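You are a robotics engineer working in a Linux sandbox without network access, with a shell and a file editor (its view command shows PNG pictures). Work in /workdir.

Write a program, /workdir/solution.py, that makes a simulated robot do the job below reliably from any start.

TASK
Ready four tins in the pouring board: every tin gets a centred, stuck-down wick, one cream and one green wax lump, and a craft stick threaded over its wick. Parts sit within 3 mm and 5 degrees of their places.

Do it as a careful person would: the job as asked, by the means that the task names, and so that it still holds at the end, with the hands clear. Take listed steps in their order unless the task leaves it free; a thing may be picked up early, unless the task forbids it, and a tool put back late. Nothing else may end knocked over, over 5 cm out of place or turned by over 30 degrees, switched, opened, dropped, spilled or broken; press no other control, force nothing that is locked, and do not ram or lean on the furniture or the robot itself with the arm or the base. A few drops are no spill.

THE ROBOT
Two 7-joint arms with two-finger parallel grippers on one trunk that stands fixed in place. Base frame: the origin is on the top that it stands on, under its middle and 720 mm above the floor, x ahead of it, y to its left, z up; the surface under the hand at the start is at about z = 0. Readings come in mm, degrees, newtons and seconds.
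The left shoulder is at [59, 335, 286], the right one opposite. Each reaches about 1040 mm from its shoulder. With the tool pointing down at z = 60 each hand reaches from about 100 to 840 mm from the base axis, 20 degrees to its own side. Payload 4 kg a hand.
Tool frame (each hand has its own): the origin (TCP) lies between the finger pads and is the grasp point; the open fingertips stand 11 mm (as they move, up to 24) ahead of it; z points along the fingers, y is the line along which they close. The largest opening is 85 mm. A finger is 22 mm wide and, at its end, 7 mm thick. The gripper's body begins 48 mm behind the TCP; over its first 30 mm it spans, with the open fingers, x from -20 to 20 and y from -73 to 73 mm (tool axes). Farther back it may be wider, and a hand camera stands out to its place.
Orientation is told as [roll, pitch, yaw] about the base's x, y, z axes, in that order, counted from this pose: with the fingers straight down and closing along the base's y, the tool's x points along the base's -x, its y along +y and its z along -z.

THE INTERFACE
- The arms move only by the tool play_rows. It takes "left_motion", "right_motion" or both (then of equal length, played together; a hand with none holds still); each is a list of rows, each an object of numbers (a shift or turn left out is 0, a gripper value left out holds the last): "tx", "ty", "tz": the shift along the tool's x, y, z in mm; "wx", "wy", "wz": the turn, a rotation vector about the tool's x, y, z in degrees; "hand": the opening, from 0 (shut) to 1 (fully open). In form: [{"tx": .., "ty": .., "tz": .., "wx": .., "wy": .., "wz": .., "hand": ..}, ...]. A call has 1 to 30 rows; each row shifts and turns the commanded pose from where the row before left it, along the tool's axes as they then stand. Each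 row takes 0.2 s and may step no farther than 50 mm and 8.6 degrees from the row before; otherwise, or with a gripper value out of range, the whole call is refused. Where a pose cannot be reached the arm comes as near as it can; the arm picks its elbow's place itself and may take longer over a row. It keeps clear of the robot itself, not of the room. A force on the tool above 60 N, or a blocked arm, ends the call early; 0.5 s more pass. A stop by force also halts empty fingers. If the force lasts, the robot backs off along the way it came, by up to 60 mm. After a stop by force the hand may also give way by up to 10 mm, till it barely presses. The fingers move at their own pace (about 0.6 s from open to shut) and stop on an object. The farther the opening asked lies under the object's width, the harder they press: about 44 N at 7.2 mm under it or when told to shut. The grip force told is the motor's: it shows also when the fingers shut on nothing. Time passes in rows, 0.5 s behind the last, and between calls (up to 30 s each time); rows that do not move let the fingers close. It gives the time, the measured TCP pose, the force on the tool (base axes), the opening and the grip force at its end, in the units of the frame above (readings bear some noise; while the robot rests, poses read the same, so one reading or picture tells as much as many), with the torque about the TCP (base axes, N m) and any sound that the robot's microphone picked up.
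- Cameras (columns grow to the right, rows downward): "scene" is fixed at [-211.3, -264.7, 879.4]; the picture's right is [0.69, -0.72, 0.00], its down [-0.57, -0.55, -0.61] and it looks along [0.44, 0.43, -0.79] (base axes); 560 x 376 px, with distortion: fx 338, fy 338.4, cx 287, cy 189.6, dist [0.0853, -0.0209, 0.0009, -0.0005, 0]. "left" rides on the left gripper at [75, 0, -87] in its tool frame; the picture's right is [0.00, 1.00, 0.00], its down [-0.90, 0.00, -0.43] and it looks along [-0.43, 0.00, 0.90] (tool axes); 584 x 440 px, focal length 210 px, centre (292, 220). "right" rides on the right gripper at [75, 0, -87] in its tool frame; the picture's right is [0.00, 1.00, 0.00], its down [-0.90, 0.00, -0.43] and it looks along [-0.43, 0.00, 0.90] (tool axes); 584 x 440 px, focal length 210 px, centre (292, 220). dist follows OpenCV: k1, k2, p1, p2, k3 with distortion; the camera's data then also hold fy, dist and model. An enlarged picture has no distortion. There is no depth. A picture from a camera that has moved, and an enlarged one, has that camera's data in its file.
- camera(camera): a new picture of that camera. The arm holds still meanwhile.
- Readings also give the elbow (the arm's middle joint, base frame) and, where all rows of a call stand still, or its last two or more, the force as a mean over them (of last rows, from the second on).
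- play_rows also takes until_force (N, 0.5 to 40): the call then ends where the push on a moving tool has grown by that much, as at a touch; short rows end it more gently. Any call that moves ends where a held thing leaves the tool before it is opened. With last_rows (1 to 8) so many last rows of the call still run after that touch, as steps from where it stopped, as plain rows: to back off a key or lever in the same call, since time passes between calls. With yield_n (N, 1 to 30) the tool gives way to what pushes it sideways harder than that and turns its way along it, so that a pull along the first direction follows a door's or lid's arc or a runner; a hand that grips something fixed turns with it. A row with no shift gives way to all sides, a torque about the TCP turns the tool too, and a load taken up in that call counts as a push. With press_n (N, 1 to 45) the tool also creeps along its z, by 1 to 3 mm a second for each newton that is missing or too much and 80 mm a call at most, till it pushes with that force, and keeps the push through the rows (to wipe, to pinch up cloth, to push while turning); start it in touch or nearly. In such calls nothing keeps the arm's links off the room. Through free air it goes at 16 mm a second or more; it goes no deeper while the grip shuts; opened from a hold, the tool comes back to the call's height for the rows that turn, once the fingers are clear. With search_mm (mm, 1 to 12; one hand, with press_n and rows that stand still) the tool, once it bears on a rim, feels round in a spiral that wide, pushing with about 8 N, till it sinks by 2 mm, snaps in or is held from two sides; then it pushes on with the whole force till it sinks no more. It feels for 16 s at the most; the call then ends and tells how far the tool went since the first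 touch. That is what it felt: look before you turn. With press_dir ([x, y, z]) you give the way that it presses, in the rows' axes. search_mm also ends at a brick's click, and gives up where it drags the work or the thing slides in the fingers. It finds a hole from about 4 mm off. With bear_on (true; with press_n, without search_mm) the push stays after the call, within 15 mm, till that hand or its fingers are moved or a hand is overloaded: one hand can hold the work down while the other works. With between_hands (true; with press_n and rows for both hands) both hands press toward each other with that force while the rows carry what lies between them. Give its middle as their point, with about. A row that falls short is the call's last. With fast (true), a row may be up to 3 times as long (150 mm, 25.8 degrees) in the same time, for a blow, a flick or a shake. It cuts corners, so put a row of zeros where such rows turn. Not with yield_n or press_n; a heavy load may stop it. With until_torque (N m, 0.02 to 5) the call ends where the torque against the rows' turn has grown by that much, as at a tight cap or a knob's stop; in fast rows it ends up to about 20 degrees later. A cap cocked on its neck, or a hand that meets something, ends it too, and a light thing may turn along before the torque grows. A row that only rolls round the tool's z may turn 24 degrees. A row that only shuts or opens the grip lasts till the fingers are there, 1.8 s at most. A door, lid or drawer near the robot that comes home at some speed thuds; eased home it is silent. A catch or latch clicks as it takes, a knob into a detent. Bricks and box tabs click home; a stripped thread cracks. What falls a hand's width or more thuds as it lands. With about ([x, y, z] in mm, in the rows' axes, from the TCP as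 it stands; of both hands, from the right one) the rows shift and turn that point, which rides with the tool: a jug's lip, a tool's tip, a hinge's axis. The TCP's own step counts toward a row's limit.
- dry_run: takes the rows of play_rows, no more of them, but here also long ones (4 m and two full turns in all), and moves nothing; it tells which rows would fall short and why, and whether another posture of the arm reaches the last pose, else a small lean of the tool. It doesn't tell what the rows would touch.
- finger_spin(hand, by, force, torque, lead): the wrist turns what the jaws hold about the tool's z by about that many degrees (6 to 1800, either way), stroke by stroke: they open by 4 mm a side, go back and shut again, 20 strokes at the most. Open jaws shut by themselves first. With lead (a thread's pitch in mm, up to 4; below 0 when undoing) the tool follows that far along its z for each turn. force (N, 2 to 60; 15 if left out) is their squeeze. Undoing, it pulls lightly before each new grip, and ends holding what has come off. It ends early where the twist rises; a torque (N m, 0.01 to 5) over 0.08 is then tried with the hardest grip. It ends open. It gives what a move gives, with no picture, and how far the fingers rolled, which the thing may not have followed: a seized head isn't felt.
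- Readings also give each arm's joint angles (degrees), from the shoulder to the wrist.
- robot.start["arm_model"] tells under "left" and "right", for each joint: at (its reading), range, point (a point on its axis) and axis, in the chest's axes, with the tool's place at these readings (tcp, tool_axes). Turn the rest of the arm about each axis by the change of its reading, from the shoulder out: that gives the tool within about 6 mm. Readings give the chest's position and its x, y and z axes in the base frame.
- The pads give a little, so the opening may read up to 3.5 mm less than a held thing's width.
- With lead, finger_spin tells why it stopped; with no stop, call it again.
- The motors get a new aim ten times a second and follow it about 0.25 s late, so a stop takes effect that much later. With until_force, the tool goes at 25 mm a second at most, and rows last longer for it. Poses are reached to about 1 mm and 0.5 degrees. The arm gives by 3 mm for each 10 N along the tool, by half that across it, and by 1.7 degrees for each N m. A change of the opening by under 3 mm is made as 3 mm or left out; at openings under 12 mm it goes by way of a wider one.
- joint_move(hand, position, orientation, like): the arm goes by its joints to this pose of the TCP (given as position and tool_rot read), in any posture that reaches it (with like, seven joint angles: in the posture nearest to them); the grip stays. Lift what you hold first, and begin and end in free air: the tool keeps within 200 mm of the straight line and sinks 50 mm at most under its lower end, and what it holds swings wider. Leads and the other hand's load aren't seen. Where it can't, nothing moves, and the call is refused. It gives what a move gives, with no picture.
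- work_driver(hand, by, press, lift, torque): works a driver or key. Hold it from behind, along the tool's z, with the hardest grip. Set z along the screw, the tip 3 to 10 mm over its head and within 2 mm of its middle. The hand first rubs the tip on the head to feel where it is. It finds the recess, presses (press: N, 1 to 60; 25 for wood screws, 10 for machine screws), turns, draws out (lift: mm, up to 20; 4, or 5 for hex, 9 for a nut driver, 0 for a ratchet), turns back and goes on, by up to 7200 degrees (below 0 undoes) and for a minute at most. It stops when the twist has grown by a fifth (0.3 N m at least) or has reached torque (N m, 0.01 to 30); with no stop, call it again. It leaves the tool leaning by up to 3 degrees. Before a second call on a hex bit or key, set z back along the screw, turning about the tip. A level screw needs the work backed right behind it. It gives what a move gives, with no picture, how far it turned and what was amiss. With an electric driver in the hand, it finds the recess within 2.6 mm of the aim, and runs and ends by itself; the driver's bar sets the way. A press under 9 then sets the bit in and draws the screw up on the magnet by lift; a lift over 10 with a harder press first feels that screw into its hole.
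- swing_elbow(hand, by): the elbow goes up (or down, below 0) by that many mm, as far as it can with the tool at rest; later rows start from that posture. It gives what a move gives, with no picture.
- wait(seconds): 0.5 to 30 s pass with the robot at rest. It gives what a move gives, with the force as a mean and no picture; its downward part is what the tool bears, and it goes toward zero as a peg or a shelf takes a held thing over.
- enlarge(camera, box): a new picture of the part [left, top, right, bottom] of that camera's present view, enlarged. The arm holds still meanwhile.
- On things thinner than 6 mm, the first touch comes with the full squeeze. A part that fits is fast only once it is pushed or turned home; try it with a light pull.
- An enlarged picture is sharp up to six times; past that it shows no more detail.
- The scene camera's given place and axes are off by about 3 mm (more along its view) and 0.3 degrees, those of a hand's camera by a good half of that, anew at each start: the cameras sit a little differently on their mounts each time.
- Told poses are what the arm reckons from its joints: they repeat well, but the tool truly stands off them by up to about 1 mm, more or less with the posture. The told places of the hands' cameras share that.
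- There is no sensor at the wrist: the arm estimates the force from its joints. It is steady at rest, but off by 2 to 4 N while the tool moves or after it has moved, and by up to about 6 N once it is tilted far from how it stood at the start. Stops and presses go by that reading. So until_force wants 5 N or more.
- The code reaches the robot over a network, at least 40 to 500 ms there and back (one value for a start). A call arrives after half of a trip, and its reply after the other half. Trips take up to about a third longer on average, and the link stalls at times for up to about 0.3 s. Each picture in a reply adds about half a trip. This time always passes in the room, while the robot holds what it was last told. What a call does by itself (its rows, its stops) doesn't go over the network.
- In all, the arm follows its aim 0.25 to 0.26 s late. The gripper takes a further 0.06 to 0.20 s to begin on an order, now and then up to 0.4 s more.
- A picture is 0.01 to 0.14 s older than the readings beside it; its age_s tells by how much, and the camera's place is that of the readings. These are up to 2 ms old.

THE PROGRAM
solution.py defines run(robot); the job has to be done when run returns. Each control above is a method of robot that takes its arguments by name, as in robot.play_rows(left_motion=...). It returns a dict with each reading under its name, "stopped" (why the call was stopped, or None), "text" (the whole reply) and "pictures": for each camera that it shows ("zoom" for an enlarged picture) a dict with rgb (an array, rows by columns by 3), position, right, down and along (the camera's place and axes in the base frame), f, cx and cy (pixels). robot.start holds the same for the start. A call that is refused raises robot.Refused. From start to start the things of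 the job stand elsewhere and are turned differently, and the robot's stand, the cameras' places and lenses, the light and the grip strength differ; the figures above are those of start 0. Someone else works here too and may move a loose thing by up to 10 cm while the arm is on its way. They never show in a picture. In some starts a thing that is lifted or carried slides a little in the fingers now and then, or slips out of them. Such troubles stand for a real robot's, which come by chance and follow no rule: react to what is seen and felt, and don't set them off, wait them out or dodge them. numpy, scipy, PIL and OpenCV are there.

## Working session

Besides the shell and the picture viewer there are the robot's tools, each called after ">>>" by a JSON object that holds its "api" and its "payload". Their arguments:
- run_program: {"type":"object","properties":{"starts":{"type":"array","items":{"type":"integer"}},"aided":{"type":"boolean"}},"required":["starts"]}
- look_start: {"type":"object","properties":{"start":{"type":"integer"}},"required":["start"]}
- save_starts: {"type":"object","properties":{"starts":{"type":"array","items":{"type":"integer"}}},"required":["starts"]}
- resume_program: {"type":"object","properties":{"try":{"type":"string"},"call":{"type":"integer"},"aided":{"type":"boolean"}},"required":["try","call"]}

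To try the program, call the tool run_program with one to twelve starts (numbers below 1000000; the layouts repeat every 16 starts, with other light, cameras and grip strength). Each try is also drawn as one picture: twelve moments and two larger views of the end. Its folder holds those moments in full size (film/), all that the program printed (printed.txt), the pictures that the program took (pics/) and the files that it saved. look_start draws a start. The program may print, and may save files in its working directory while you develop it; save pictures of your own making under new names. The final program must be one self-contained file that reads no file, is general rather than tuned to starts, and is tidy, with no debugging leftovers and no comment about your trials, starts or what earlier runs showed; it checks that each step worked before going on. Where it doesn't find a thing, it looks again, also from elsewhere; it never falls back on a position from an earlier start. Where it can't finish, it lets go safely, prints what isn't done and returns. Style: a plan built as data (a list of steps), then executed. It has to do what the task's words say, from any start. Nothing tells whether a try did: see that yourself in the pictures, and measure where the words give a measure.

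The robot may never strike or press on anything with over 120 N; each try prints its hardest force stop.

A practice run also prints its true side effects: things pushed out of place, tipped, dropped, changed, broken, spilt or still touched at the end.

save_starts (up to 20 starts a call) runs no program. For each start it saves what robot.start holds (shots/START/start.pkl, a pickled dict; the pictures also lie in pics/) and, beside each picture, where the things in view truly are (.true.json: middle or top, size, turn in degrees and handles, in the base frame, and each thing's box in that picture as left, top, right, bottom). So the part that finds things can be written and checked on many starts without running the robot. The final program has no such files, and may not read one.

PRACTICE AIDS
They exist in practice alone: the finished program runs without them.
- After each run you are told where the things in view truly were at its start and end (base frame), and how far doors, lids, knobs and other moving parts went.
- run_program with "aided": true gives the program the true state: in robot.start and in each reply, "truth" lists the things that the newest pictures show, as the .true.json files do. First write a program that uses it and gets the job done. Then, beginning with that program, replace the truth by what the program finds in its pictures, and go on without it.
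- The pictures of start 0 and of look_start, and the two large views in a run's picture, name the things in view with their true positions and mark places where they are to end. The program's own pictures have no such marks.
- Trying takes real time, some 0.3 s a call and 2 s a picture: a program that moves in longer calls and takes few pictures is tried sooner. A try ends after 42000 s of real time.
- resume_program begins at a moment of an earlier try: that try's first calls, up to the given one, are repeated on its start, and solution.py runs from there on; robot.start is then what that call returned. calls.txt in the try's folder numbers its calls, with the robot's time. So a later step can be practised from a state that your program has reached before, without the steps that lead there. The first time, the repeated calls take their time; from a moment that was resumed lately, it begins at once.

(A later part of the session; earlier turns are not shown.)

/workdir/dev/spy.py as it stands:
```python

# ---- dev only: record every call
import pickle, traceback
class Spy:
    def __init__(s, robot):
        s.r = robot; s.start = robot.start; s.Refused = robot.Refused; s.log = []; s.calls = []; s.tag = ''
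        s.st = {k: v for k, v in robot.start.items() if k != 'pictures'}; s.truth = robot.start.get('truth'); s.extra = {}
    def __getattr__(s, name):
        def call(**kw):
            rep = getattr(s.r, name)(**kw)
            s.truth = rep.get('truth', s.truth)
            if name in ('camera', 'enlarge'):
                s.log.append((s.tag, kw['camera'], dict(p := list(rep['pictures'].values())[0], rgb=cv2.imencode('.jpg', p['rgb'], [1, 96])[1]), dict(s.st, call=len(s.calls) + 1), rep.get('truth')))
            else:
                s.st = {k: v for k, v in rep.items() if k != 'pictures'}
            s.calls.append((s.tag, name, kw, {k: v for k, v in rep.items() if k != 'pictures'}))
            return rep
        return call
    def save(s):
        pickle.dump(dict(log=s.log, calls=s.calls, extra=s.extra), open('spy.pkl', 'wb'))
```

```bash
cd /workdir && sed -n 225,478p solution.py
```

```text
def awkwardness(joints):
    """How far postures (..., 7) are from those in which straight moves go best."""
    near_limit = np.maximum(0, np.abs(joints) - [140, 100, 140, 138, 75, 100, 140]).sum(axis=-1)
    stretched = np.maximum(0, 35 - joints[..., 3])
    straight_wrist = np.maximum(0, 18 - np.abs(joints[..., 5]))
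    behind_post = np.maximum(0, joints[..., 0] - 85)
    return (1.5 * np.abs(joints[..., 2]) + 40 * (joints[..., 5] < 0) + 3 * (near_limit + stretched)
            + 6 * (straight_wrist + behind_post))


# ------------------------------------------------------------------ moving an arm

class Dropped(Trouble):
    """What the hand held has left it."""


class Refusal(Trouble):
    """The robot did not take a call."""


class NoWay(Trouble):
    """An arm cannot get to a posture."""


class Arm:
    """One arm with its gripper and camera. All that it does keeps clear of the room."""

    def __init__(self, link, room, side):
        self.link, self.room, self.side = link, room, side
        self.linkage = Linkage(side)
        self.partner = None
        self.rest = self.joints
        self.aim = self.tool
        self.trail, self.visited = [self.tool[:3, 3]] * 2, []
        self.load, self.load_width = np.zeros((0, 4)), 0.0
        self.camera = Camera(self)
        self.random = np.random.default_rng(0)

    def reading(self, name):
        return np.array(self.link.latest[f"{self.side}_{name}"], float)

    @property
    def tool(self):
        roll, pitch, yaw = self.reading("tool_rot")
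        return pose(*self.reading("position"), yaw, pitch, roll) @ TOLD_ZERO

    @property
    def joints(self):
        return self.reading("joint angles")

    @property
    def opening(self):
        return float(np.clip(self.reading("opening"), 0, WIDEST))

    @property
    def resting(self):
        return length((self.tool - self.linkage.tool(self.rest))[:3, 3]) < 15

    def spans(self, width):
        """Whether the fingers stand far enough apart for a thing of that width."""
        return self.opening >= max(width - 4.5, 0.6 * width)

    def body(self, joints=None):
        joints = self.joints if joints is None else joints
        return self.linkage.spheres(joints[None], hand_spheres(self.opening))[0]

    def clearance(self, joints, hand, other_arm, ignore=()):
        """For each posture, the least distance from the arm to anything."""
        spheres = self.linkage.spheres(joints, hand)
        over_table = (spheres[..., 2] - 1.15 * spheres[..., 3]).min(axis=-1) + 4
        return np.minimum.reduce([block_gaps(spheres, self.room.blocks(ignore)), over_table,
                                  sphere_gaps(spheres, SHOULDER_BALLS),
                                  sphere_gaps(spheres[:, -23:], other_arm[-23:]) - 20])

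    def posture_for(self, tools, opening, ignore=(), margin=2.0, beat=np.inf):
        """The cost and the best posture from which straight moves lead through these poses."""
        options = np.stack([self.linkage.postures(tool) for tool in tools], axis=1)
        sweep = np.abs(options - options[:, :1]).max(axis=(1, 2))
        costs = awkwardness(options).max(axis=1) + 0.15 * np.abs(options[:, 0] - self.joints).max(1)
        for index in np.argsort(costs)[:3]:
            if sweep[index] < 75 and costs[index] < beat:
                gap = self.clearance(path_through(options[index], 3.0), hand_spheres(opening),
                                     self.partner.body(self.partner.rest), ignore).min()
                if gap > margin:
                    return costs[index] + 4 * max(0, 15 - gap), options[index, 0]
        return np.inf, None

    def stations(self, joints):
        """Postures by which the arm may leave or reach this one: lifted, or tucked in."""
        tool, rolls = self.linkage.tool(joints), joints[2:3]
        inward = unit((self.linkage.shoulder - tool[:3, 3]) * [1, 1, 0])
        lifted = [self.linkage.postures(pose(*inward * back) @ raised(tool, up), rolls)
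                  [int(joints[5] < 0)] for up in (50, 130, 250) for back in (0, up, -up)]
        tucked = [np.array([swing, dip, 0, bend, 0, wrist, roll])
                  for swing in (joints[0], joints[0] / 2, joints[0] / 4 - 45)
                  for dip, bend, wrist in ((-7, 87, 100), (-25, 90, 115)) for roll in (joints[6], 0)]
        return [posture for posture in lifted if np.isfinite(posture).all()] + tucked

    def route(self, goal):
        """Postures that lead clear of everything from the present one to the goal."""
        stations = np.array(self.stations(self.joints) + self.stations(goal) + self.visited[-10:])
        scattered = self.random.normal(self.random.choice(stations, 120), 30).clip(JOINT_LOW, JOINT_HIGH)
        route = (self.route_over(stations, goal, 25)
                 or self.route_over(np.vstack([stations, scattered]), goal, 15))
        if not route:
            raise NoWay(f"the {self.side} arm has no clear way")
        self.visited += route[1:]
        return route

    def route_over(self, stations, goal, margin):
        """The shortest way over some of the stations that keeps a margin, as far as its ends allow."""
        hand, other_arm = np.vstack([self.load, hand_spheres(self.opening)]), self.partner.body()
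        ends = np.array([self.joints, goal])
        slack = self.clearance(ends, hand, other_arm) - 1

        def clear(postures):
            from_ends = length(self.linkage.chain(postures)[2][:, None] - self.linkage.chain(ends)[2])
            needed = np.minimum(margin, (slack + 0.1 * from_ends).min(axis=1))
            return self.clearance(postures, hand, other_arm) >= needed

        nodes = np.vstack([ends, stations[clear(stations)]])
        costs = 10 + length((nodes[:, None] - nodes) * [1, 1, 1, 1, 1, 1, 0.3])
        for _ in range(1000):
            _, following = dijkstra(costs, indices=1, return_predecessors=True)
            if following[0] < 0:
                break
            chain = [0]
            while chain[-1] != 1:
                leg = [chain[-1], following[chain[-1]]]
                if not clear(path_through(nodes[leg], 3.0)).all():
                    costs[leg, leg[::-1]] = 0
                    break
                chain.append(leg[1])
            else:
                return list(nodes[chain])
        return []

    def travel(self, tool, posture):
        """Go through free air to a pose, once the other arm has gone to its rest."""
        self.partner.retire()
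        self.follow_route(tool, posture)

    def retire(self):
        if not self.resting:
            self.rest[6] = np.clip(self.joints[6], -140, 140)
            self.follow_route(self.linkage.tool(self.rest), self.rest)

    def follow_route(self, tool, posture):
        route = self.route(posture)
        stops = [stop for leg in zip(route, route[1:]) for stop in self.short_legs(*leg)]
        for joints in stops[:-1]:
            self.joint_move(self.linkage.tool(joints), joints)
        self.joint_move(tool, posture)

    def short_legs(self, start, end):
        """Cut a joint move into legs on which the tool keeps near the straight line."""
        tcp = self.linkage.chain(np.linspace(start, end, 9))[2]
        bulge = length(tcp - np.linspace(tcp[0], tcp[-1], 9)).max()
        if bulge < 130 and tcp[:, 2].min() > min(tcp[0, 2], tcp[-1, 2]) - 35:
            return [end]
        middle = (start + end) / 2
        return self.short_legs(start, middle) + self.short_legs(middle, end)

    def joint_move(self, tool, posture, halvings=2):
        """Go by the joints; parts of the way that are refused, as near the robot, go by rows."""
        turn = Rotation.from_matrix((tool @ TOLD_ZERO)[:3, :3]).as_euler("xyz", degrees=True)
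        try:
            self.command("joint_move", tool, hand=self.side, position=tool[:3, 3].tolist(),
                         orientation=turn.tolist(), like=posture.tolist())
        except Refusal:
            middle = (self.joints + posture) / 2
            if halvings:
                self.joint_move(self.linkage.tool(middle), middle, halvings - 1)
                self.joint_move(tool, posture, halvings - 1)
            else:
                self.move((self.linkage.tool(middle), 15), (tool, 15))

    def command(self, name, aim, **arguments):
        """Make a call that moves the arm. Tells whether it ended at a touch that was asked for."""
        stopped = self.link.call(name, **arguments)["stopped"]
        self.aim = self.tool if stopped else aim
        self.trail = [self.trail[-1], self.tool[:3, 3]]
        if not self.spans(self.load_width) or "left the tool" in (stopped or ""):
            raise Dropped("it slipped out of the fingers")
        if stopped and "until_force" not in arguments:
            raise Trouble(f"the {self.side} arm was stopped: {stopped}")
        if not stopped and length((self.tool - aim)[:3, 3]) > 15 + length(self.reading("contact_force")):
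            self.aim = self.tool
            raise Trouble(f"the {self.side} arm fell short")
        return bool(stopped)

    def move(self, *legs, **options):
        """Play straight legs, each a pose and the step per row, and perhaps an opening."""
        rows, aims = [], [self.aim]
        for goal, step, *opening in legs:
            start = aims[-1]
            twist = twist_of(inverse(start) @ goal)
            count = int(max(length(twist[:3]) / step, length(twist[3:]) / 7) + 0.999) or 1
            for share in np.arange(1, count + 1) / count:
                aims.append(start @ twisted(twist * share))
                values = twist_of(inverse(aims[-2]) @ aims[-1]).tolist()
                values += [float(width) / WIDEST for width in opening]
                rows.append(dict(zip(("tx", "ty", "tz", "wx", "wy", "wz", "hand"), values)))
        for first in range(0, len(rows), 30):
            motion = {f"{self.side}_motion": rows[first:first + 30]}
            if self.command("play_rows", aims[min(first + 30, len(rows))], **motion, **options):
                return True
        return False

    def grip(self, opening):
        self.move((self.aim, 1, opening))

    def bearing(self, tool, force):
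        """The aim at which the arm, as it gives, bears straight down on something at a tool pose."""
        push = np.array([0.0, 0.0, -force])
        levers = tool[:3, 3] - [self.linkage.shoulder, self.linkage.chain(self.joints)[0]]
        give = JOINT_GIVE * np.cross(np.cross(levers, push), levers).sum(axis=0) + TOOL_GIVE * push
        return pose(*give) @ tool

    def touch(self, depth, force=6.0, step=1.0):
        """Go straight down till something is felt. Tells whether it was."""
        return self.move((raised(self.aim, -depth), step), until_force=force)


def path_through(postures, step):
    """Postures along straight lines in joint space, at most a step of degrees apart."""
    legs = [np.linspace(a, b, int(np.abs(b - a).max() / step) + 1, endpoint=False)
            for a, b in zip(postures, postures[1:])]
    return np.vstack(legs + [postures[-1:]])


class Link:
    """The line to the robot; keeps the latest readings."""

    def __init__(self, robot):
        self.robot = robot
        self.latest = dict(robot.start)

    def call(self, name, **arguments):
        try:
            reply = getattr(self.robot, name)(**arguments)
        except self.robot.Refused as refusal:
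            raise Refusal(f"{name} was refused: {refusal}") from refusal
        self.latest.update(reply)
        return reply


# ------------------------------------------------------------------ pictures

PICTURE_SIZE = np.array([584.0, 440.0])
FOCAL = 209.5
MOUNT_SPREAD = np.array([1.2, 1.2, 2.5, 0.17, 0.17, 0.17])
CARD_HEIGHT, CARD_SLOPE = 280.0, 0.53
```

```bash
cd /workdir && sed -n 1900,2162p solution.py
```

```text
        (self.close_in if kind is STICK else self.reach_for)(transfer)
        if not transfer.opening:
            return self.drag_clear(transfer, view, 50)
        self.pick_up(transfer)
        return self.set_aside(self.arms)

    def come_over(self, arm, handling, slot, grip):
        """Bring a hand over a place, and measure the board on the way. Gives that place."""
        approach = self.way_in(arm, handling, slot, grip)
        if approach.posture is not None:
            self.look_into(arm, slot, approach.start)
            approach = self.way_in(arm, handling, slot, grip)
        if approach.posture is None:
            raise Trouble("the way to the recess is not clear")
        arm.travel(approach.start, approach.posture)
        return self.place_of(handling, slot) @ pose(yaw=approach.turn)

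    def find_board_again(self, distance):
        """Look at the board so that it lies across the picture. Tells whether it was seen."""
        camera = self.camera_over(self.board.middle, distance, heading(self.board.pose), CROSSWISE)
        return self.room.note_board(camera.take(), self.board.middle, 200)

    def look_into(self, arm, slot, tool):
        """Look straight down into a slot, and measure the board anew by that view."""
        mouth, level = (RIM, RECESS_FLOOR) if self.room.in_slot(slot) else (RECESS, 0)
        board, seat = self.board, pose(SLOTS[slot], 0, level)
        for distance in (300, 400, 470):
            self.look_down(arm, carry(board.pose, (SLOTS[slot], 0, TIN_FLOOR)), tool)
            view = arm.camera.close_up(carry(board.pose @ seat, mouth[0]), 30)
            by_edges, edge_support = fit(BOARD.parts, board.pose, [view], (4, 4, 3, 0, 0, 3), 7)
            guess = raised(by_edges, -by_edges[2, 3]) @ seat
            at, support = fit_level([mouth], guess, view, reach=10)
            if min(edge_support, support) > 0.5 and abs(inverse(guess) @ at)[1, 3] < 4:
                self.room.move_board(board, at @ inverse(seat))
                return view
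            self.find_board_again(distance)
        raise Trouble("the board is not where it was seen")

    def set_tin(self, at, slot):
        self.bring((raised(at, 32), 25))
        self.bring((raised(at, 12), 5), (raised(at, -4), 1.5), until_force=10)
        if self.height_over(at) > 13:
            raise Trouble("something lies in the recess")
        self.let_go(slot)

    @staticmethod
    def bear_down(arm, home):
        """Press hard towards a tool pose and ease off again. Gives how far the tool stayed over it."""
        above, short = arm.aim, 2.0
        for force in (30, 42, 48):
            aim = arm.bearing(raised(home, short), force)
            arm.move(*[(raised(home, 5), 4)] * (arm.aim is above), (aim, 3), *[(aim, 1)] * 3)
            short = (arm.tool - home)[2, 3]
            if arm.reading("contact_force")[2] > 43:
                break
        arm.move((raised(home, short + 1), 5), (above, 8))
        return short

    def press_tin(self, slot):
        """Push a tin home by its floor. If it jams, feel round its rim and push where that is high."""
        _, arm, grip = self.options(ON_FLOOR, slot)[0]
        arm.grip(0)
        at = self.come_over(arm, ON_FLOOR, slot, grip)
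        above = arm.aim
        arm.move((raised(at, 50) @ grip.tool, 25))
        if arm.touch(38, force=12, step=5):
            raise Trouble("the fingers do not pass into the tin")
        short = self.bear_down(arm, at @ grip.tool)
        arm.move((above, 20))
        jammed = short > 2.5
        for angle in (45, 225, 135, 315) if short > 0.8 else ():
            on_rim = at @ pose(yaw=angle) @ pose(27.6, 0, TIN_RIM - TIN_FLOOR, -angle) @ grip.tool
            arm.move((raised(on_rim, 30), 20), (raised(on_rim, 12), 10))
            arm.touch(20, force=7, step=2)
            if (arm.tool - on_rim)[2, 3] > short + 0.9:
                jammed = True
                self.bear_down(arm, on_rim)
            arm.move((raised(on_rim, 40), 12))
        if jammed:
            raise Trouble("the tin jammed")
        self.placed(TIN, slot).pose = self.place_of(HANDLING[TIN], slot)

    @staticmethod
    def press_wick(arm):
        """Press the gripped wick on the floor, and keep pressing till the fingers are off it."""
        if not arm.touch(13):
            raise Trouble("the wick's foot does not meet the floor")
        above, pressed = raised(arm.aim, 55), arm.bearing(arm.aim, 5)
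        arm.load_width = 0.0
        arm.move((pressed, 5), *[(pressed, 1)] * 5, (raised(pressed, -8), 2, HANDLING[WICK].let_go))
        return above

    def stick_wick(self, at, slot):
        arm = self.holder
        self.bring((pose(*self.wick_allowance[slot], 5) @ at, 20))
        above = self.press_wick(arm)
        self.hand_over(slot).pose = at
        arm.move((raised(arm.aim, 16), 8), (above, 15))

    def lay_lump(self, at, slot):
        """Pass the tin's mouth nearer to its middle, then go out past the wick's foot and down."""
        middle = self.place_of(HANDLING[WICK], slot)
        outward = unit((at - middle)[:3, 3])
        entry = pose(*-3.2 * outward) @ at
        at = pose(*outward * (0.9 + 0.5 * outward @ (self.placed(WICK, slot).pose - middle)[:3, 3])) @ at
        self.bring((raised(entry, 70), 25), (raised(entry, 46), 12))
        if self.bring((raised(entry, 26), 5), (raised(at, 16), 4), (raised(at, 5), 5), until_force=7):
            raise Trouble("the lump does not pass into the tin")
        self.holder.touch(5.5)
        self.let_go(slot)

    def thread_stick(self, at, slot):
        """Lower a stick with its hole over the wick till it lies on the rim."""
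        at[:2, 3] += 0.8 * (self.placed(WICK, slot).pose - at)[:2, 3]
        for shift in ((0, 0), (0, 2), (0, -2), (2, 0), (-2, 0)):
            over = at @ pose(*shift)
            self.bring((raised(over, 34), 20))
            self.bring((raised(over, 26), 1), (raised(at, 0.5), 3), until_force=6)
            if self.height_over(at) < 6:
                return self.let_go(slot)
            self.bring((raised(over, 34), 5))
        raise Trouble("the wick does not pass through the hole")

    def secure_wick(self, slot):
        """Press a wick down once more, since the least touch of the stick can loosen it."""
        self.furnish(slot, STICK)
        _, arm, grip = self.options(OVER_STICK, slot)[0]
        arm.grip(OVER_STICK.let_go)
        at = self.come_over(arm, OVER_STICK, slot, grip)
        at[:2, 3] = self.placed(WICK, slot).pose[:2, 3]
        arm.move((raised(at, 14) @ grip.tool, 25))
        if arm.touch(14, force=9, step=5):
            raise Trouble("the fingers met the wick")
        arm.grip(0)
        if not arm.spans(OVER_STICK.width):
            raise Trouble("the fingers missed the wick")
        above = self.press_wick(arm)
        arm.move((raised(arm.aim, 16), 8), (above, 15))
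        if not self.sits_well(arm, self.placed(STICK, slot)):
            raise Trouble("the stick has shifted")

    def sits_well(self, arm, thing, leeway=0.0):
        """Look at a thing in its slot. Tells whether it is well within the tolerance."""
        kind, handling = thing.kind, HANDLING[thing.kind]
        view = self.look_into(arm, thing.slot, arm.aim)
        if kind is TIN:
            return True
        place, thing.support = self.place_of(handling, thing.slot), 0.0
        for x, y, yaw in itertools.product((0, -6, 6), (0, -7, 7), (0, -25, 25) if kind.period else [0]):
            at, support = fit_level(handling.marks, place @ pose(x, y, 0, yaw), view, 8 * bool(kind.period))
            if support > thing.support:
                thing.pose, thing.support = at, support
            if support > 0.75:
                break
        if thing.support < 0.45:
            self.room.strike_off(thing)
            self.suspect(kind, [thing.middle])
            raise Trouble(f"the {kind.name} is not seen in its place")
        turn = heading(inverse(place) @ thing.pose)
        return apart(place, thing.pose) < handling.within + leeway and abs(turn) < 4

    def furnish(self, slot, kind, leeway=0.0):
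        """Bring a thing into its place in a slot, unless it sits there already."""
        handling, thing = HANDLING[kind], self.placed(kind, slot)
        if thing and self.sits_well(self.options(handling, slot)[0][1], thing, leeway):
            return
        if thing and kind is WICK:
            self.wick_allowance[slot] -= 0.6 * np.clip((thing.pose - self.seat(slot))[:2, 3], -2, 2)
        grip = self.take_back(thing) if thing else self.fetch(kind, slot)
        arm = self.holder
        at = self.come_over(arm, handling, slot, grip)
        self.check_hold()
        {TIN: self.set_tin, WICK: self.stick_wick, CREAM: self.lay_lump, GREEN: self.lay_lump,
         STICK: self.thread_stick}[kind](at, slot)
        if not self.sits_well(arm, self.placed(kind, slot)):
            raise Trouble(f"the {kind.name} is off its place")

    def check_contents(self, slot):
        """Put right what has shifted in a tin. A wick between the lumps is not moved for a trifle."""
        self.furnish(slot, WICK, leeway=0.6)
        self.furnish(slot, CREAM)
        self.furnish(slot, GREEN)

    def survey(self):
        if not self.overviews:
            self.map_room()
        self.search([BOARD, *KINDS])
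        if self.room.lacks(BOARD):
            raise Hopeless("the board was not found")
        if not (self.find_board_again(300) or self.find_board_again(420)):
            self.room.strike_off(self.board)
            raise Moved("the board is not where it was seen")

    def clear_hands(self):
        """Lift the hands clear, and put down what one of them holds."""
        for arm in self.arms:
            if arm is not self.holder and arm.reading("finger_force") > 5:
                arm.grip(min(WIDEST, arm.opening + 8))
            if arm.aim[2, 3] < 130:
                arm.move((raised(arm.aim, 135 - arm.aim[2, 3]), 12))
        if self.holder:
            self.set_aside(self.arms)

    def stand_back(self):
        for arm in self.arms:
            arm.retire()

    def perform(self, step):
        """Try a step till it works, or has failed too often. Tells whether it worked."""
        self.tried.clear()
        tries = 0
        while tries < TRIES:
            try:
                if self.troubled:
                    self.clear_hands()
                    self.clear_board()
                self.troubled = False
                step.action(self, *step.arguments)
                return True
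            except (Trouble, ValueError) as trouble:
                print(f"{step.name}: {trouble}")
                self.troubled = True
                if isinstance(trouble, Dropped) and self.holder:
                    self.room.lose(self.held, self.holder.trail)
                    self.suspect(self.held.kind.as_made, np.linspace(*self.holder.trail, 20))
                    self.forget_held()
                tries += {Moved: 0.5, Hopeless: TRIES}.get(type(trouble), 1)
        return False


# ------------------------------------------------------------------ the plan

Step = namedtuple("Step", "name needs action arguments")


def make_plan():
    """The steps in their order. Each needs the one before it in the same tin."""
    rounds = [
        [("set in", Job.furnish, TIN), ("pressed home", Job.press_tin)],
        [("wick", Job.furnish, WICK)],
        [("cream lump", Job.furnish, CREAM)],
        [("green lump", Job.furnish, GREEN)],
        [("contents checked", Job.check_contents)],
        [("stick", Job.furnish, STICK)],
        [("wick secured", Job.secure_wick)],
    ]
    plan = [Step("survey", None, Job.survey, ())]
    latest = ["survey"] * len(SLOTS)
    for stages, slot in itertools.product(rounds, range(len(SLOTS))):
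        for stage, action, *arguments in stages:
            plan.append(Step(f"tin {slot + 1}, {stage}", latest[slot], action, (slot, *arguments)))
            latest[slot] = plan[-1].name
    return plan


def run(robot):
    job, plan, done = Job(robot), make_plan(), {None}
    for step in plan + plan:
        if step.name not in done and step.needs in done and job.perform(step):
            done.add(step.name)
    job.perform(Step("hands clear", None, Job.stand_back, ()))
    undone = [step.name for step in plan if step.name not in done]
    print("Not done: " + "; ".join(undone) if undone else "All four tins are ready.")
```

```bash
cd /workdir && awk '$2>200 && $2<470' runs/063_start258/calls.txt | tr '\n' ';' | cut -c1-5000; ls runs/063_start258/pics | grep png | sed -n 30,110p | tr '\n' ' '
```

```text
105 200.6 s joint_move;106 201.0 s enlarge;107 202.8 s play_rows;108 203.9 s joint_move;109 204.2 s enlarge;110 206.0 s joint_move;111 207.3 s play_rows;112 209.7 s play_rows;113 212.6 s play_rows;114 214.6 s play_rows;115 216.6 s play_rows;116 218.3 s play_rows;117 220.2 s play_rows;118 224.6 s joint_move;119 224.9 s camera;120 226.0 s enlarge;121 227.7 s joint_move;122 230.7 s joint_move;123 232.5 s play_rows;124 232.8 s enlarge;125 234.1 s play_rows;126 236.1 s play_rows;127 237.5 s play_rows;128 237.8 s enlarge;129 240.6 s play_rows;130 244.3 s joint_move;131 246.4 s joint_move;132 246.7 s enlarge;133 253.6 s joint_move;134 254.0 s enlarge;135 255.6 s play_rows;136 258.8 s play_rows;137 260.1 s play_rows;138 262.3 s play_rows;139 269.0 s joint_move;140 269.3 s enlarge;141 271.2 s play_rows;142 272.3 s joint_move;143 272.6 s enlarge;144 280.3 s joint_move;145 281.6 s play_rows;146 284.0 s play_rows;147 286.8 s play_rows;148 288.4 s play_rows;149 290.4 s play_rows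;150 292.8 s play_rows;151 294.1 s play_rows;152 299.3 s joint_move;153 299.6 s enlarge;154 301.1 s play_rows;155 303.0 s play_rows;156 306.5 s joint_move;157 309.7 s joint_move;158 313.8 s joint_move;159 317.8 s joint_move;160 318.1 s enlarge;161 320.7 s joint_move;162 321.9 s play_rows;163 324.4 s play_rows;164 328.0 s play_rows;165 330.3 s play_rows;166 332.1 s play_rows;167 335.1 s play_rows;168 336.7 s play_rows;169 338.6 s play_rows;170 341.1 s play_rows;171 342.7 s play_rows;172 344.8 s play_rows;173 347.2 s play_rows;174 350.6 s play_rows;175 352.9 s play_rows;176 354.7 s play_rows;177 357.3 s play_rows;178 359.0 s play_rows;179 360.8 s play_rows;180 363.5 s play_rows;181 365.1 s play_rows;182 367.0 s play_rows;183 369.4 s play_rows;184 373.0 s play_rows;185 375.5 s play_rows;186 377.8 s play_rows;187 379.2 s play_rows;188 381.2 s play_rows;189 382.6 s play_rows;190 385.1 s joint_move;191 385.5 s enlarge;192 388.2 s joint_move;193 389.4 s play_rows;194 391.8 s play_rows;195 395.4 s play_rows;196 397.9 s play_rows;197 399.7 s play_rows;198 402.6 s play_rows;199 404.2 s play_rows;200 406.2 s play_rows;201 408.9 s joint_move;202 411.6 s joint_move;203 414.2 s joint_move;204 417.4 s joint_move;205 417.8 s camera;206 418.6 s enlarge;207 422.3 s joint_move;208 424.0 s play_rows;209 424.3 s enlarge;210 425.5 s play_rows;211 427.6 s play_rows;212 429.5 s play_rows;213 429.8 s enlarge;214 432.5 s play_rows;215 435.1 s joint_move;216 437.5 s joint_move;217 439.3 s joint_move;218 439.6 s enlarge;219 444.7 s joint_move;220 449.2 s joint_move;221 449.5 s enlarge;222 451.1 s play_rows;223 454.2 s play_rows;224 455.5 s play_rows;225 457.7 s play_rows;226 465.4 s joint_move;227 465.8 s enlarge;228 467.1 s play_rows;
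056_zoom.png 059_zoom.png 062_zoom.png 065_zoom.png 067_zoom.png 071_left.png 072_zoom.png 075_zoom.png 080_zoom.png 084_zoom.png 086_zoom.png 093_zoom.png 097_zoom.png 109_left.png 110_zoom.png 113_zoom.png 118_zoom.png 121_zoom.png 123_zoom.png 130_zoom.png 134_zoom.png 145_left.png 146_zoom.png 151_zoom.png 155_zoom.png 160_zoom.png 163_zoom.png 170_zoom.png 173_zoom.png 185_zoom.png 193_zoom.png 227_zoom.png 243_left.png 244_zoom.png 247_zoom.png 251_zoom.png 256_zoom.png 261_zoom.png 268_zoom.png 273_zoom.png 289_left.png 290_zoom.png 294_zoom.png 298_zoom.png 301_zoom.png 303_zoom.png 309_zoom.png 313_left.png 314_zoom.png 317_zoom.png 321_zoom.png 325_zoom.png 327_zoom.png 334_zoom.png 337_left.png 338_zoom.png 341_zoom.png 345_zoom.png 352_left.png 353_zoom.png 354_zoom.png 357_zoom.png 361_zoom.png 365_zoom.png 368_zoom.png 375_zoom.png 378_left.png 379_zoom.png 382_zoom.png 386_zoom.png 390_zoom.png 392_zoom.png 398_zoom.png 401_left.png 402_zoom.png 405_zoom.png 410_zoom.png 413_zoom.png 415_zoom.png 422_zoom.png 425_left.png 
```

View /workdir/runs/063_start258/film.png

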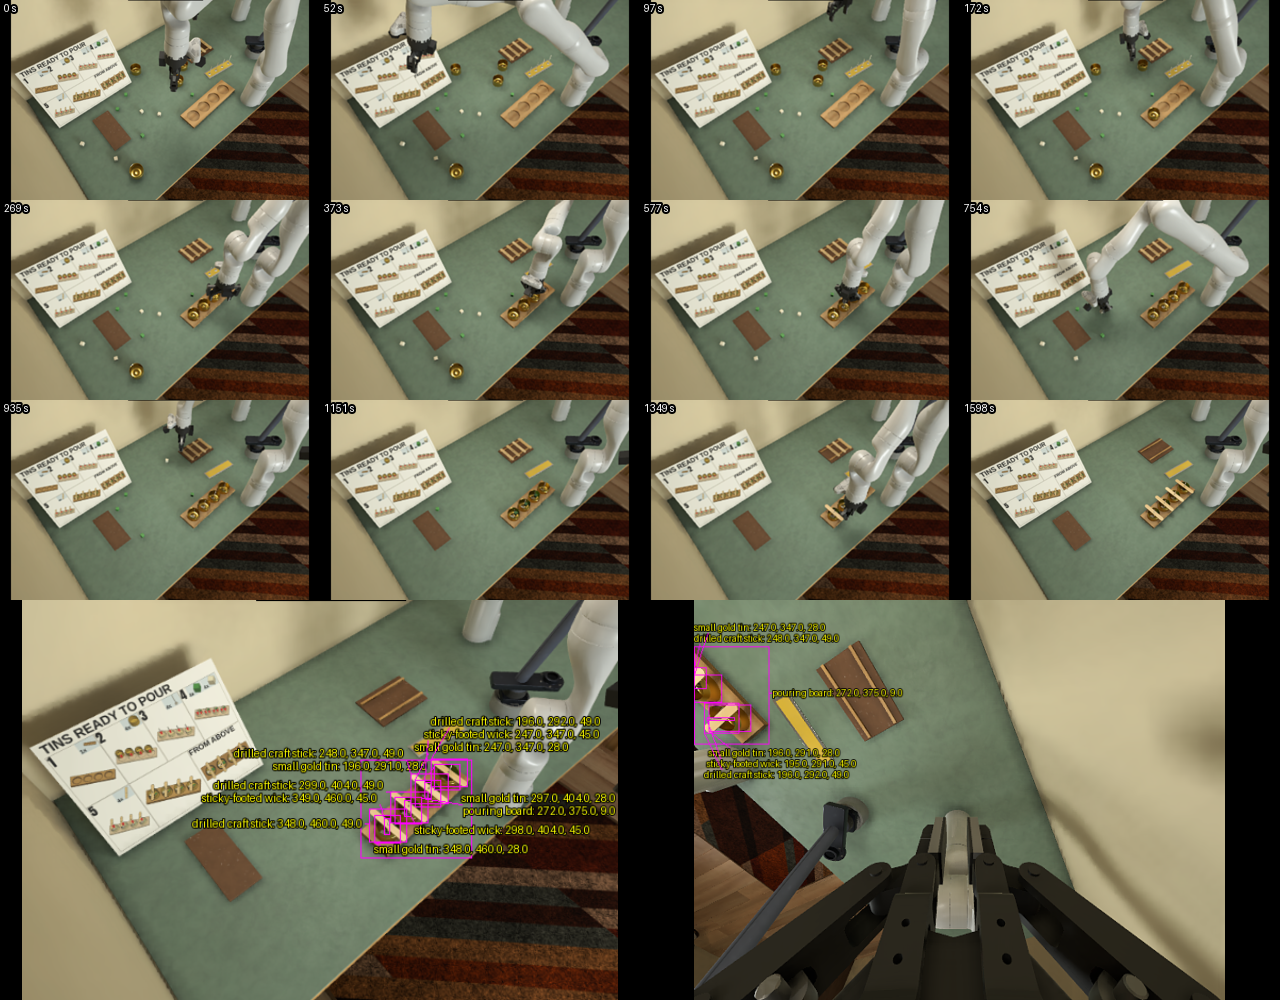

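```bash
cd /workdir && cat build.sh && grep -n "GIVE" solution.py && grep -n "ON_FLOOR\|TIN_FLOOR =\|TIN_RIM\b.*=\|RECESS_FLOOR" solution.py | head -20 && ls dev && grep -l "passed its limit" runs/*/printed.txt | while read f; do echo "$f: $(grep 'passed its limit' $f | cut -c1-140 | tr '\n' '|')"; done | tail -40
```

```text
#!/bin/sh
# ./build.sh -> clean solution.py ; ./build.sh dev/x.py -> with spy and dev run()
cd /workdir
if [ $# -eq 0 ]; then cat src/*.py | grep -v "#dev$" > solution.py; else cat src/*.py dev/spy.py "$@" > solution.py; fi
python3 -m py_compile solution.py
130:JOINT_GIVE, TOOL_GIVE = 0.74e-6, 0.33
441:        give = JOINT_GIVE * np.cross(np.cross(levers, push), levers).sum(axis=0) + TOOL_GIVE * push
793:RECESS_FLOOR, TIN_FLOOR, TIN_RIM = 8.0, 11.0, 48.0
1460:    TIN: Handling(58.9, 78, 70, pose(z=RECESS_FLOOR), 0, TIN_GRIPS, TIN_GRIPS, [MOUTH]),
1466:    STICK: Handling(18, 29, 23, pose(z=TIN_RIM, yaw=90), 2.3, STICK_GRIPS, STICK_MAKESHIFTS, STICK.parts),
1481:ON_FLOOR = HANDLING[WICK]._replace(let_go=0, grips=[
1924:        mouth, level = (RIM, RECESS_FLOOR) if self.room.in_slot(slot) else (RECESS, 0)
1960:        _, arm, grip = self.options(ON_FLOOR, slot)[0]
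1962:        at = self.come_over(arm, ON_FLOOR, slot, grip)
an.py
asp.py
bd.py
bev.py
calls.py
dims.py
drops.py
e1.py
e10.py
e11.py
e12.py
e13.py
e2.py
e3.py
e4.py
e5.py
e6.py
e7.py
e8.py
e9.py
ends.py
ev.py
fall.py
flat.py
forms.py
full.py
g1.py
glue.py
hdr.py
inhand.py
inject.py
keep.py
layouts.pkl
lg.sh
lib0.py
load.py
lw.pkl
lw.py
lw2.py
lw3.py
mklay.py
near.py
o.py
o2.py
onboard.py
prot.py
r.py
res.py
score.py
show.py
slides.py
spy.py
stalk.py
stalk2.py
stalk3.py
stray.py
sub.py
t2.sh
t3.sh
tilt.py
tins.py
tr.sh
wk.py
wk2.py
runs/011_start4/printed.txt: {'tz': 4.5} 4 [370.9, 171.1, 76.0] [-1.5, 0.1, 4.6] 2.4 : the force on the tool passed its limit a [('stops so far', '1, the hardest at 79 N|
runs/047_start210/printed.txt: tin 1, pressed home: the right arm was stopped: stopped in row 5 (right hand): the force on the tool passed its limit at 61 N (the readings |
runs/056_start246/printed.txt: tin 1, pressed home: the right arm was stopped: stopped in row 11 (right hand): the force on the tool passed its limit at 60 N (the readings|
runs/063_start258/printed.txt: tin 3, pressed home: the left arm was stopped: stopped in row 4 (left hand): the force on the tool passed its limit at 87 N (the readings ar|
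runs/063_start263/printed.txt: tin 4, pressed home: the left arm was stopped: stopped in row 9 (left hand): the force on the tool passed its limit at 60 N (the readings ar|
```

```bash
cd /workdir && cat dev/spy.py && cat dev/full.py && sed -n 1478,1490p solution.py && grep -l "passed its limit" runs/*/log.txt 2>/dev/null; for f in $(grep -l "its limit" runs/*/log.txt); do echo == $f; grep -B5 -A2 "its limit" $f | cut -c1-170 | head -24; done | head -120
```

```text
# ---- dev only: record every call
import pickle, traceback
class Spy:
    def __init__(s, robot):
        s.r = robot; s.start = robot.start; s.Refused = robot.Refused; s.log = []; s.calls = []; s.tag = ''
        s.st = {k: v for k, v in robot.start.items() if k != 'pictures'}; s.truth = robot.start.get('truth'); s.extra = {}
    def __getattr__(s, name):
        def call(**kw):
            rep = getattr(s.r, name)(**kw)
            s.truth = rep.get('truth', s.truth)
            if name in ('camera', 'enlarge'):
                s.log.append((s.tag, kw['camera'], dict(p := list(rep['pictures'].values())[0], rgb=cv2.imencode('.jpg', p['rgb'], [1, 96])[1]), dict(s.st, call=len(s.calls) + 1), rep.get('truth')))
            else:
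                s.st = {k: v for k, v in rep.items() if k != 'pictures'}
            s.calls.append((s.tag, name, kw, {k: v for k, v in rep.items() if k != 'pictures'}))
            return rep
        return call
    def save(s):
        pickle.dump(dict(log=s.log, calls=s.calls, extra=s.extra), open('spy.pkl', 'wb'))
NAMES={'pouring board':BOARD,'small gold tin':TIN,'sticky-footed wick':WICK,'soy wax lump':CREAM,'green wax lump':GREEN,'drilled craft stick':STICK}
ALL=(*FORMS,UPTURNED_TIN,LEANING_WICK,*TILTED_WICKS)
np.set_printoptions(precision=1,suppress=True,linewidth=200)
def run(robot):
    import builtins
    spy=Spy(robot);lines=[];spy.extra['states']={}
    def log(*a): lines.append(f'[{len(spy.calls)} {spy.st["time"]:.0f}s] '+' '.join(map(str,a)))
    globals()["print"]=lambda *a:log("!!" if ":" in str(a[0]) else " ",*a)
    def wrap(name,after):
        f=getattr(Job,name)
        def g(self,*a,**k):
            r=f(self,*a,**k);after(self,r,*a);return r
        setattr(Job,name,g)
    wrap('measure',lambda j,r,t,*v:(len(v)>1 or not r) and log('  measure',len(v),r,ALL.index(t.kind),getattr(t,'trials',''),twist_of(t.pose),np.int32(np.array(j.supports)*100),'TRUE'*(not r and any(NAMES.get(x['name'],BOARD).name==t.kind.name and length((x['centre']-t.middle)[:2])<15 for x in spy.truth or []))))
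    wrap('pick_up',lambda j,r,t,*a:log('  took',t.arm.side,'cost',round(t.cost),'grip',t.grip.cost,'open',t.arm.opening,'inhand',twist_of(t.grip.tool@j.in_hand)) or setattr(j,'g',t.grip))
    wrap('check_hold',lambda j,r,*a:log('  hold',j.slide,round(j.held.support,2)))
    wrap('look_into',lambda j,r,*a:log('  board',twist_of(j.board.pose)[[0,1,5]],np.int32(np.array(j.supports)*100)))
    wrap('search',lambda j,r,*a:log('  found',[sum(t.kind is k for t in j.room.things) for k in (BOARD,*ALL[:10])]))
    job=Job(spy);plan=make_plan();first=0;failed=set()
    if 'RESUME' in globals():
        first,state=RESUME[0],pickle.loads(RESUME[1]);r=job.room
        r.table,r.half_size,fx,th,arms=state;r.fixtures=ROBOT_POSTS+[Block(*b) for b in fx if b[3]>40];r.things=[Thing((BOARD,*ALL)[k],p,1.,s) for k,p,s in th]
        for a,(rest,tone,err,cal) in zip(job.arms,arms): a.rest=rest;a.camera.table_tone=tone;a.camera.mount_error=err;a.camera.calibrated=cal
    if 'before' in globals(): plan=before(job,spy,log,plan) or plan
    try:
        for i,step in list(enumerate(plan))[first:globals().get('LAST',99)]:
            r=job.room
            spy.extra['states'][i]=(len(spy.calls),pickle.dumps((r.table,r.half_size,[tuple(b) for b in r.fixtures],[((BOARD,*ALL).index(t.kind),t.pose,t.slot) for t in r.things],[(a.rest,a.camera.table_tone,a.camera.mount_error,a.camera.calibrated) for a in job.arms])))
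            spy.tag=f'{i:02d} {step.name}';log(spy.tag);
            if step.needs in failed or not job.perform(step): failed.add(step.name);log('FAILED',step.name)
            if len(failed)>globals().get('FAILS',99): break
            if sum('!!' in l for l in lines)>globals().get('PATIENCE',30): break
        if 'after' in globals(): spy.tag='after';after(job,spy,log)
    except Exception: log(traceback.format_exc());builtins.print("CRASH")
    for a in job.arms: spy.extra[a.side]=(a.camera.table_tone,a.camera.mount_error);log(a.side,np.round(a.camera.mount_error,2).tolist())
    open('log.txt','w').write('\n'.join(lines)+'\n');spy.save()
for form in TILTED_WICKS:
    HANDLING[form] = HANDLING[WICK]._replace(open_to=13, makeshifts=stalk_grips(form))
# The shut fingers bear on a tin's floor with their tips or, if they lean, with their lower edge.
ON_FLOOR = HANDLING[WICK]._replace(let_go=0, grips=[
    grip for side in (0, -1, 1) for grip in grips(1.9 * abs(side), 0, [10 * side], ANY_TURN, 0, -10 * side)])
OVER_STICK = HANDLING[WICK]._replace(grips=grips(60, 2, (0, -10, 10), ANY_TURN, 5))


class Moved(Trouble):
    """A thing is not where it was seen before."""


class Hopeless(Trouble):
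runs/034_start85/log.txt
runs/034_start90/log.txt
runs/034_start95/log.txt
runs/036_start80/log.txt
runs/036_start99/log.txt
runs/043_start135/log.txt
runs/045_start143/log.txt
runs/050_start224/log.txt
runs/052_start225/log.txt
runs/052_start234/log.txt
runs/054_start231/log.txt
runs/054_start237/log.txt
runs/059_start226/log.txt
runs/059_start230/log.txt
== runs/034_start85/log.txt
  File "solution.py", line 409, in move
    if self.command("play_rows", aims[min(first + 30, len(rows))], **motion, **options):
       ~~~~~~~~~~~~^^^^^^^^^^^^^^^^^^^^^^^^^^^^^^^^^^^^^^^^^^^^^^^^^^^^^^^^^^^^^^^^^^^^
  File "solution.py", line 389, in command
    raise Trouble(f"the {self.side} arm was stopped: {stopped}")
<run_path>.Trouble: the left arm was stopped: stopped in row 1 (left hand): the force on the tool passed its limit at 63 N (the readings are from after the stop); the com

[758 1480s] left [-0.79, 2.96, -0.09, -0.04, 0.02, 0.07]
== runs/034_start90/log.txt
[61 125s]   hold [-0.  0.  0.] 1.0
[63 130s]   let go [  0.1   0.3   6.6  -0.2   0.1 105.2]
[67 134s]   board [323.8 199.4  94.1] [100  92]
[67 134s] 02 tin 1, pressed home
[70 138s]   board [323.9 199.4  94.1] [100  94]
[74 146s] !! tin 1, pressed home: the left arm was stopped: stopped in row 13 (left hand): the force on the tool passed its limit at 60 N (the readings are from after the
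[79 153s]   board [324.6 199.6  94.1] [100  94]
[83 162s]   pressed [-1.6  1.8 -0.5] [-0.4  3.5 32.3]
== runs/034_start95/log.txt
[63 107s]   hold [ 0. -0. -0.] 0.94
[65 111s]   let go [  -0.5   -0.2    6.4    0.    -0.1 -135.2]
[69 115s]   board [404.5 173.7 124.9] [100  92]
[69 115s] 02 tin 1, pressed home
[72 118s]   board [404.3 173.8 124.9] [100  92]
[76 126s] !! tin 1, pressed home: the left arm was stopped: stopped in row 15 (left hand): the force on the tool passed its limit at 60 N (the readings are from after the
[81 132s]   board [403.9 173.7 124.9] [100  92]
[85 140s]   pressed [-2.1  1.4  0. ] [-2.9  1.9 33.5]
== runs/036_start80/log.txt
[104 230s]   hold [0.  0.1 0.1] 0.89
[106 235s]   let go [  -0.1    0.2    6.6    0.2    0.2 -135.2]
[110 241s]   board [520.9 111.6 164.6] [100  88]
[110 241s] 04 tin 2, pressed home
[113 245s]   board [521.  112.  164.6] [100  88]
[117 255s] !! tin 2, pressed home: the right arm was stopped: stopped in row 12 (right hand): the force on the tool passed its limit at 60 N (the readings are from after 
[122 263s]   board [521.1 112.1 164.7] [100  89]
[126 273s]   pressed [-1.  -1.1 -0.7] [-2.8 -2.3 23.4]
== runs/036_start99/log.txt
[64 119s]   hold [ 0.   0.1 -0.1] 0.97
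[66 123s]   let go [  -0.1    0.4    6.4    0.    -0.  -179.9]
[70 127s]   board [252.8 108.7 174.1] [100  92]
[70 127s] 02 tin 1, pressed home
[73 130s]   board [252.8 108.6 174. ] [100  92]
[77 136s] !! tin 1, pressed home: the left arm was stopped: stopped in row 8 (left hand): the force on the tool passed its limit at 60 N (the readings are from after the 
[82 142s]   board [252.8 109.7 174.1] [100  92]
[86 149s]   pressed [-0.7  0.6 -0.8] [-2.   2.7 26. ]
== runs/043_start135/log.txt
[145 232s]   hold [-0.   0.6 -1.1] 0.83
[147 237s]   let go [ -0.7  -0.1   7.4   0.    0.4 134.9]
[151 242s]   board [513.7  53.7 142.4] [100  87]
[151 242s] 06 tin 3, pressed home
[154 244s]   board [513.6  53.7 142.4] [100  87]
[158 252s] !! tin 3, pressed home: the left arm was stopped: stopped in row 10 (left hand): the force on the tool passed its limit at 60 N (the readings are from after th
[163 258s]   board [513.   53.4 142.4] [100  86]
[167 266s]   pressed [-1.8  0.7 -0.6] [-1.1  1.1 26.7]
== runs/045_start143/log.txt
[144 220s]   hold [-0.   0.1 -0.1] 0.94
[146 224s]   let go [  -0.4   -0.2    6.6   -0.     0.2 -179.9]
[150 230s]   board [402.8 174.7 124.6] [100  90]
[150 230s] 04 tin 2, pressed home
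[153 233s]   board [402.6 174.8 124.6] [100  91]
[157 240s] !! tin 2, pressed home: the left arm was stopped: stopped in row 8 (left hand): the force on the tool passed its limit at 60 N (the readings are from after the
[162 246s]   board [403.1 174.7 124.6] [100  90]
[166 253s]   pressed [-1.   0.5 -0.1] [-2.   1.9 25.5]
== runs/050_start224/log.txt
[516 874s]   pressed [-1.8 -1.6  1.8] [-5.9 -1.9 26.6]
[517 876s]   pressed [-1.7 -1.5  1.6] [-7.8 -3.  37.4]
[518 878s]   pressed [-1.7 -1.6  1.5] [-7.2 -2.9 42.1]
[523 888s] !! tin 3, pressed home: the tin jammed
[528 893s]   board [597.9 -61.8 -47.2] [100  92]
[532 902s] !! tin 3, pressed home: the right arm was stopped: stopped in row 13 (right hand): the force on the tool passed its limit at 60 N (the readings are from after 
[537 909s]   board [596.8 -62.9 -47.4] [100  91]
[541 918s]   pressed [-1.4 -0.6 -0.7] [-3.9 -3.  24. ]
== runs/052_start225/log.txt
[109 180s]   hold [-0.  -0.1 -0. ] 0.97
[111 185s]   let go [  -0.2   -0.2    6.4   -0.     0.1 -149.8]
[115 190s]   board [393.6 220.5 150.2] [100  98]
[115 190s] 04 tin 2, pressed home
[118 194s]   board [393.7 220.5 150.2] [100  97]
[122 201s] !! tin 2, pressed home: the left arm was stopped: stopped in row 7 (left hand): the force on the tool passed its limit at 60 N (the readings are from after the
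[127 208s]   board [393.4 220.6 150.2] [100  98]
[131 216s]   pressed [-1.2  0.  -0.5] [-0.1  1.7 25.8]
== runs/052_start234/log.txt
[68 124s]   let go [ -0.1  -0.3   7.8   0.2  -0.1 119.9]
[72 129s]   board [326.1 198.9 -85.7] [100 100]
[72 129s] 02 tin 1, pressed home
[75 132s]   board [325.7 198.5 -85.7] [100 100]
[79 140s]   pressed [-0.2 -0.1  2.5] [-2.1  1.3 35.8]
[80 142s] !! tin 1, pressed home: the left arm was stopped: stopped in row 5 (left hand): the force on the tool passed its limit at 88 N (the readings are from after the 
[85 149s]   board [325.2 199.  -85.7] [100 100]
[89 157s]   pressed [-1.2  0.2 -0.4] [-1.6  1.2 26.6]
== runs/054_start231/log.txt
[518 880s] DROP stick 0 0.08 [([23, -64, 13], 14)]
[518 880s] !! tin 1, stick: injected
[520 885s]   STRAY stick 0 [  22  -63   12   11    6 -119] 0.97
[531 922s]   STRAY stick 0 [  23  -70   12   11    6 -120] 0.99
[539 946s]   STRAY stick 1 [ -45  -75   15   12    6 -127] 0.97
[544 963s] !! tin 1, stick: the left arm was stopped: stopped in row 20 (left hand): the force on the tool passed its limit at 60 N (the readings are from after the stop)
[548 973s]   STRAY stick 0 [  47  -82   10    7    2 -136] 0.91
[563 1013s]   measure 2 True 1 [12, 92] [242.6 104.9  14.    0.    0.  129.8] [98 97 33] 
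== runs/054_start237/log.txt
[72 118s]   hold [-0. -0.  0.] 0.99
[74 122s]   let go [ 0.4  0.   6.3  0.2 -0.1 60. ]
[78 127s]   board [427.2 278.9 -18. ] [100 100]
[78 127s] 02 tin 1, pressed home
[81 130s]   board [427.4 278.8 -17.9] [100 100]
[85 138s] !! tin 1, pressed home: the left arm was stopped: stopped in row 9 (left hand): the force on the tool passed its limit at 60 N (the readings are from after the 
[90 145s]   board [426.9 278.5 -18. ] [100 100]
[94 152s]   pressed [-1.   0.2 -0.3] [-0.6  2.1 24.4]
== runs/059_start226/log.txt
[124 236s]   let go [-0.2 -0.2  6.3 -0.1  0.1 15. ]
[128 242s]   board [ 272.4  375.1 -131.9] [100  92]
[128 242s] 06 tin 3, pressed home
[131 246s]   board [ 272.4  375.4 -131.9] [100  92]
[135 261s]   pressed [-0.7 -0.1  2.1] [-1.4 -3.6 41.3]
[136 263s] !! tin 3, pressed home: the left arm was stopped: stopped in row 3 (left hand): the force on the tool passed its limit at 71 N (the readings are from after the
[141 274s]   board [ 272.1  374.9 -131.9] [100  93]
[145 288s]   pressed [-1.2  0.7 -1. ] [ 0.2  1.4 29.4]
== runs/059_start230/log.txt
[108 197s]   hold [-0. -0.  0.] 1.0
[110 201s]   let go [ 0.3 -0.1  6.5  0.1 -0.1 30.1]
```

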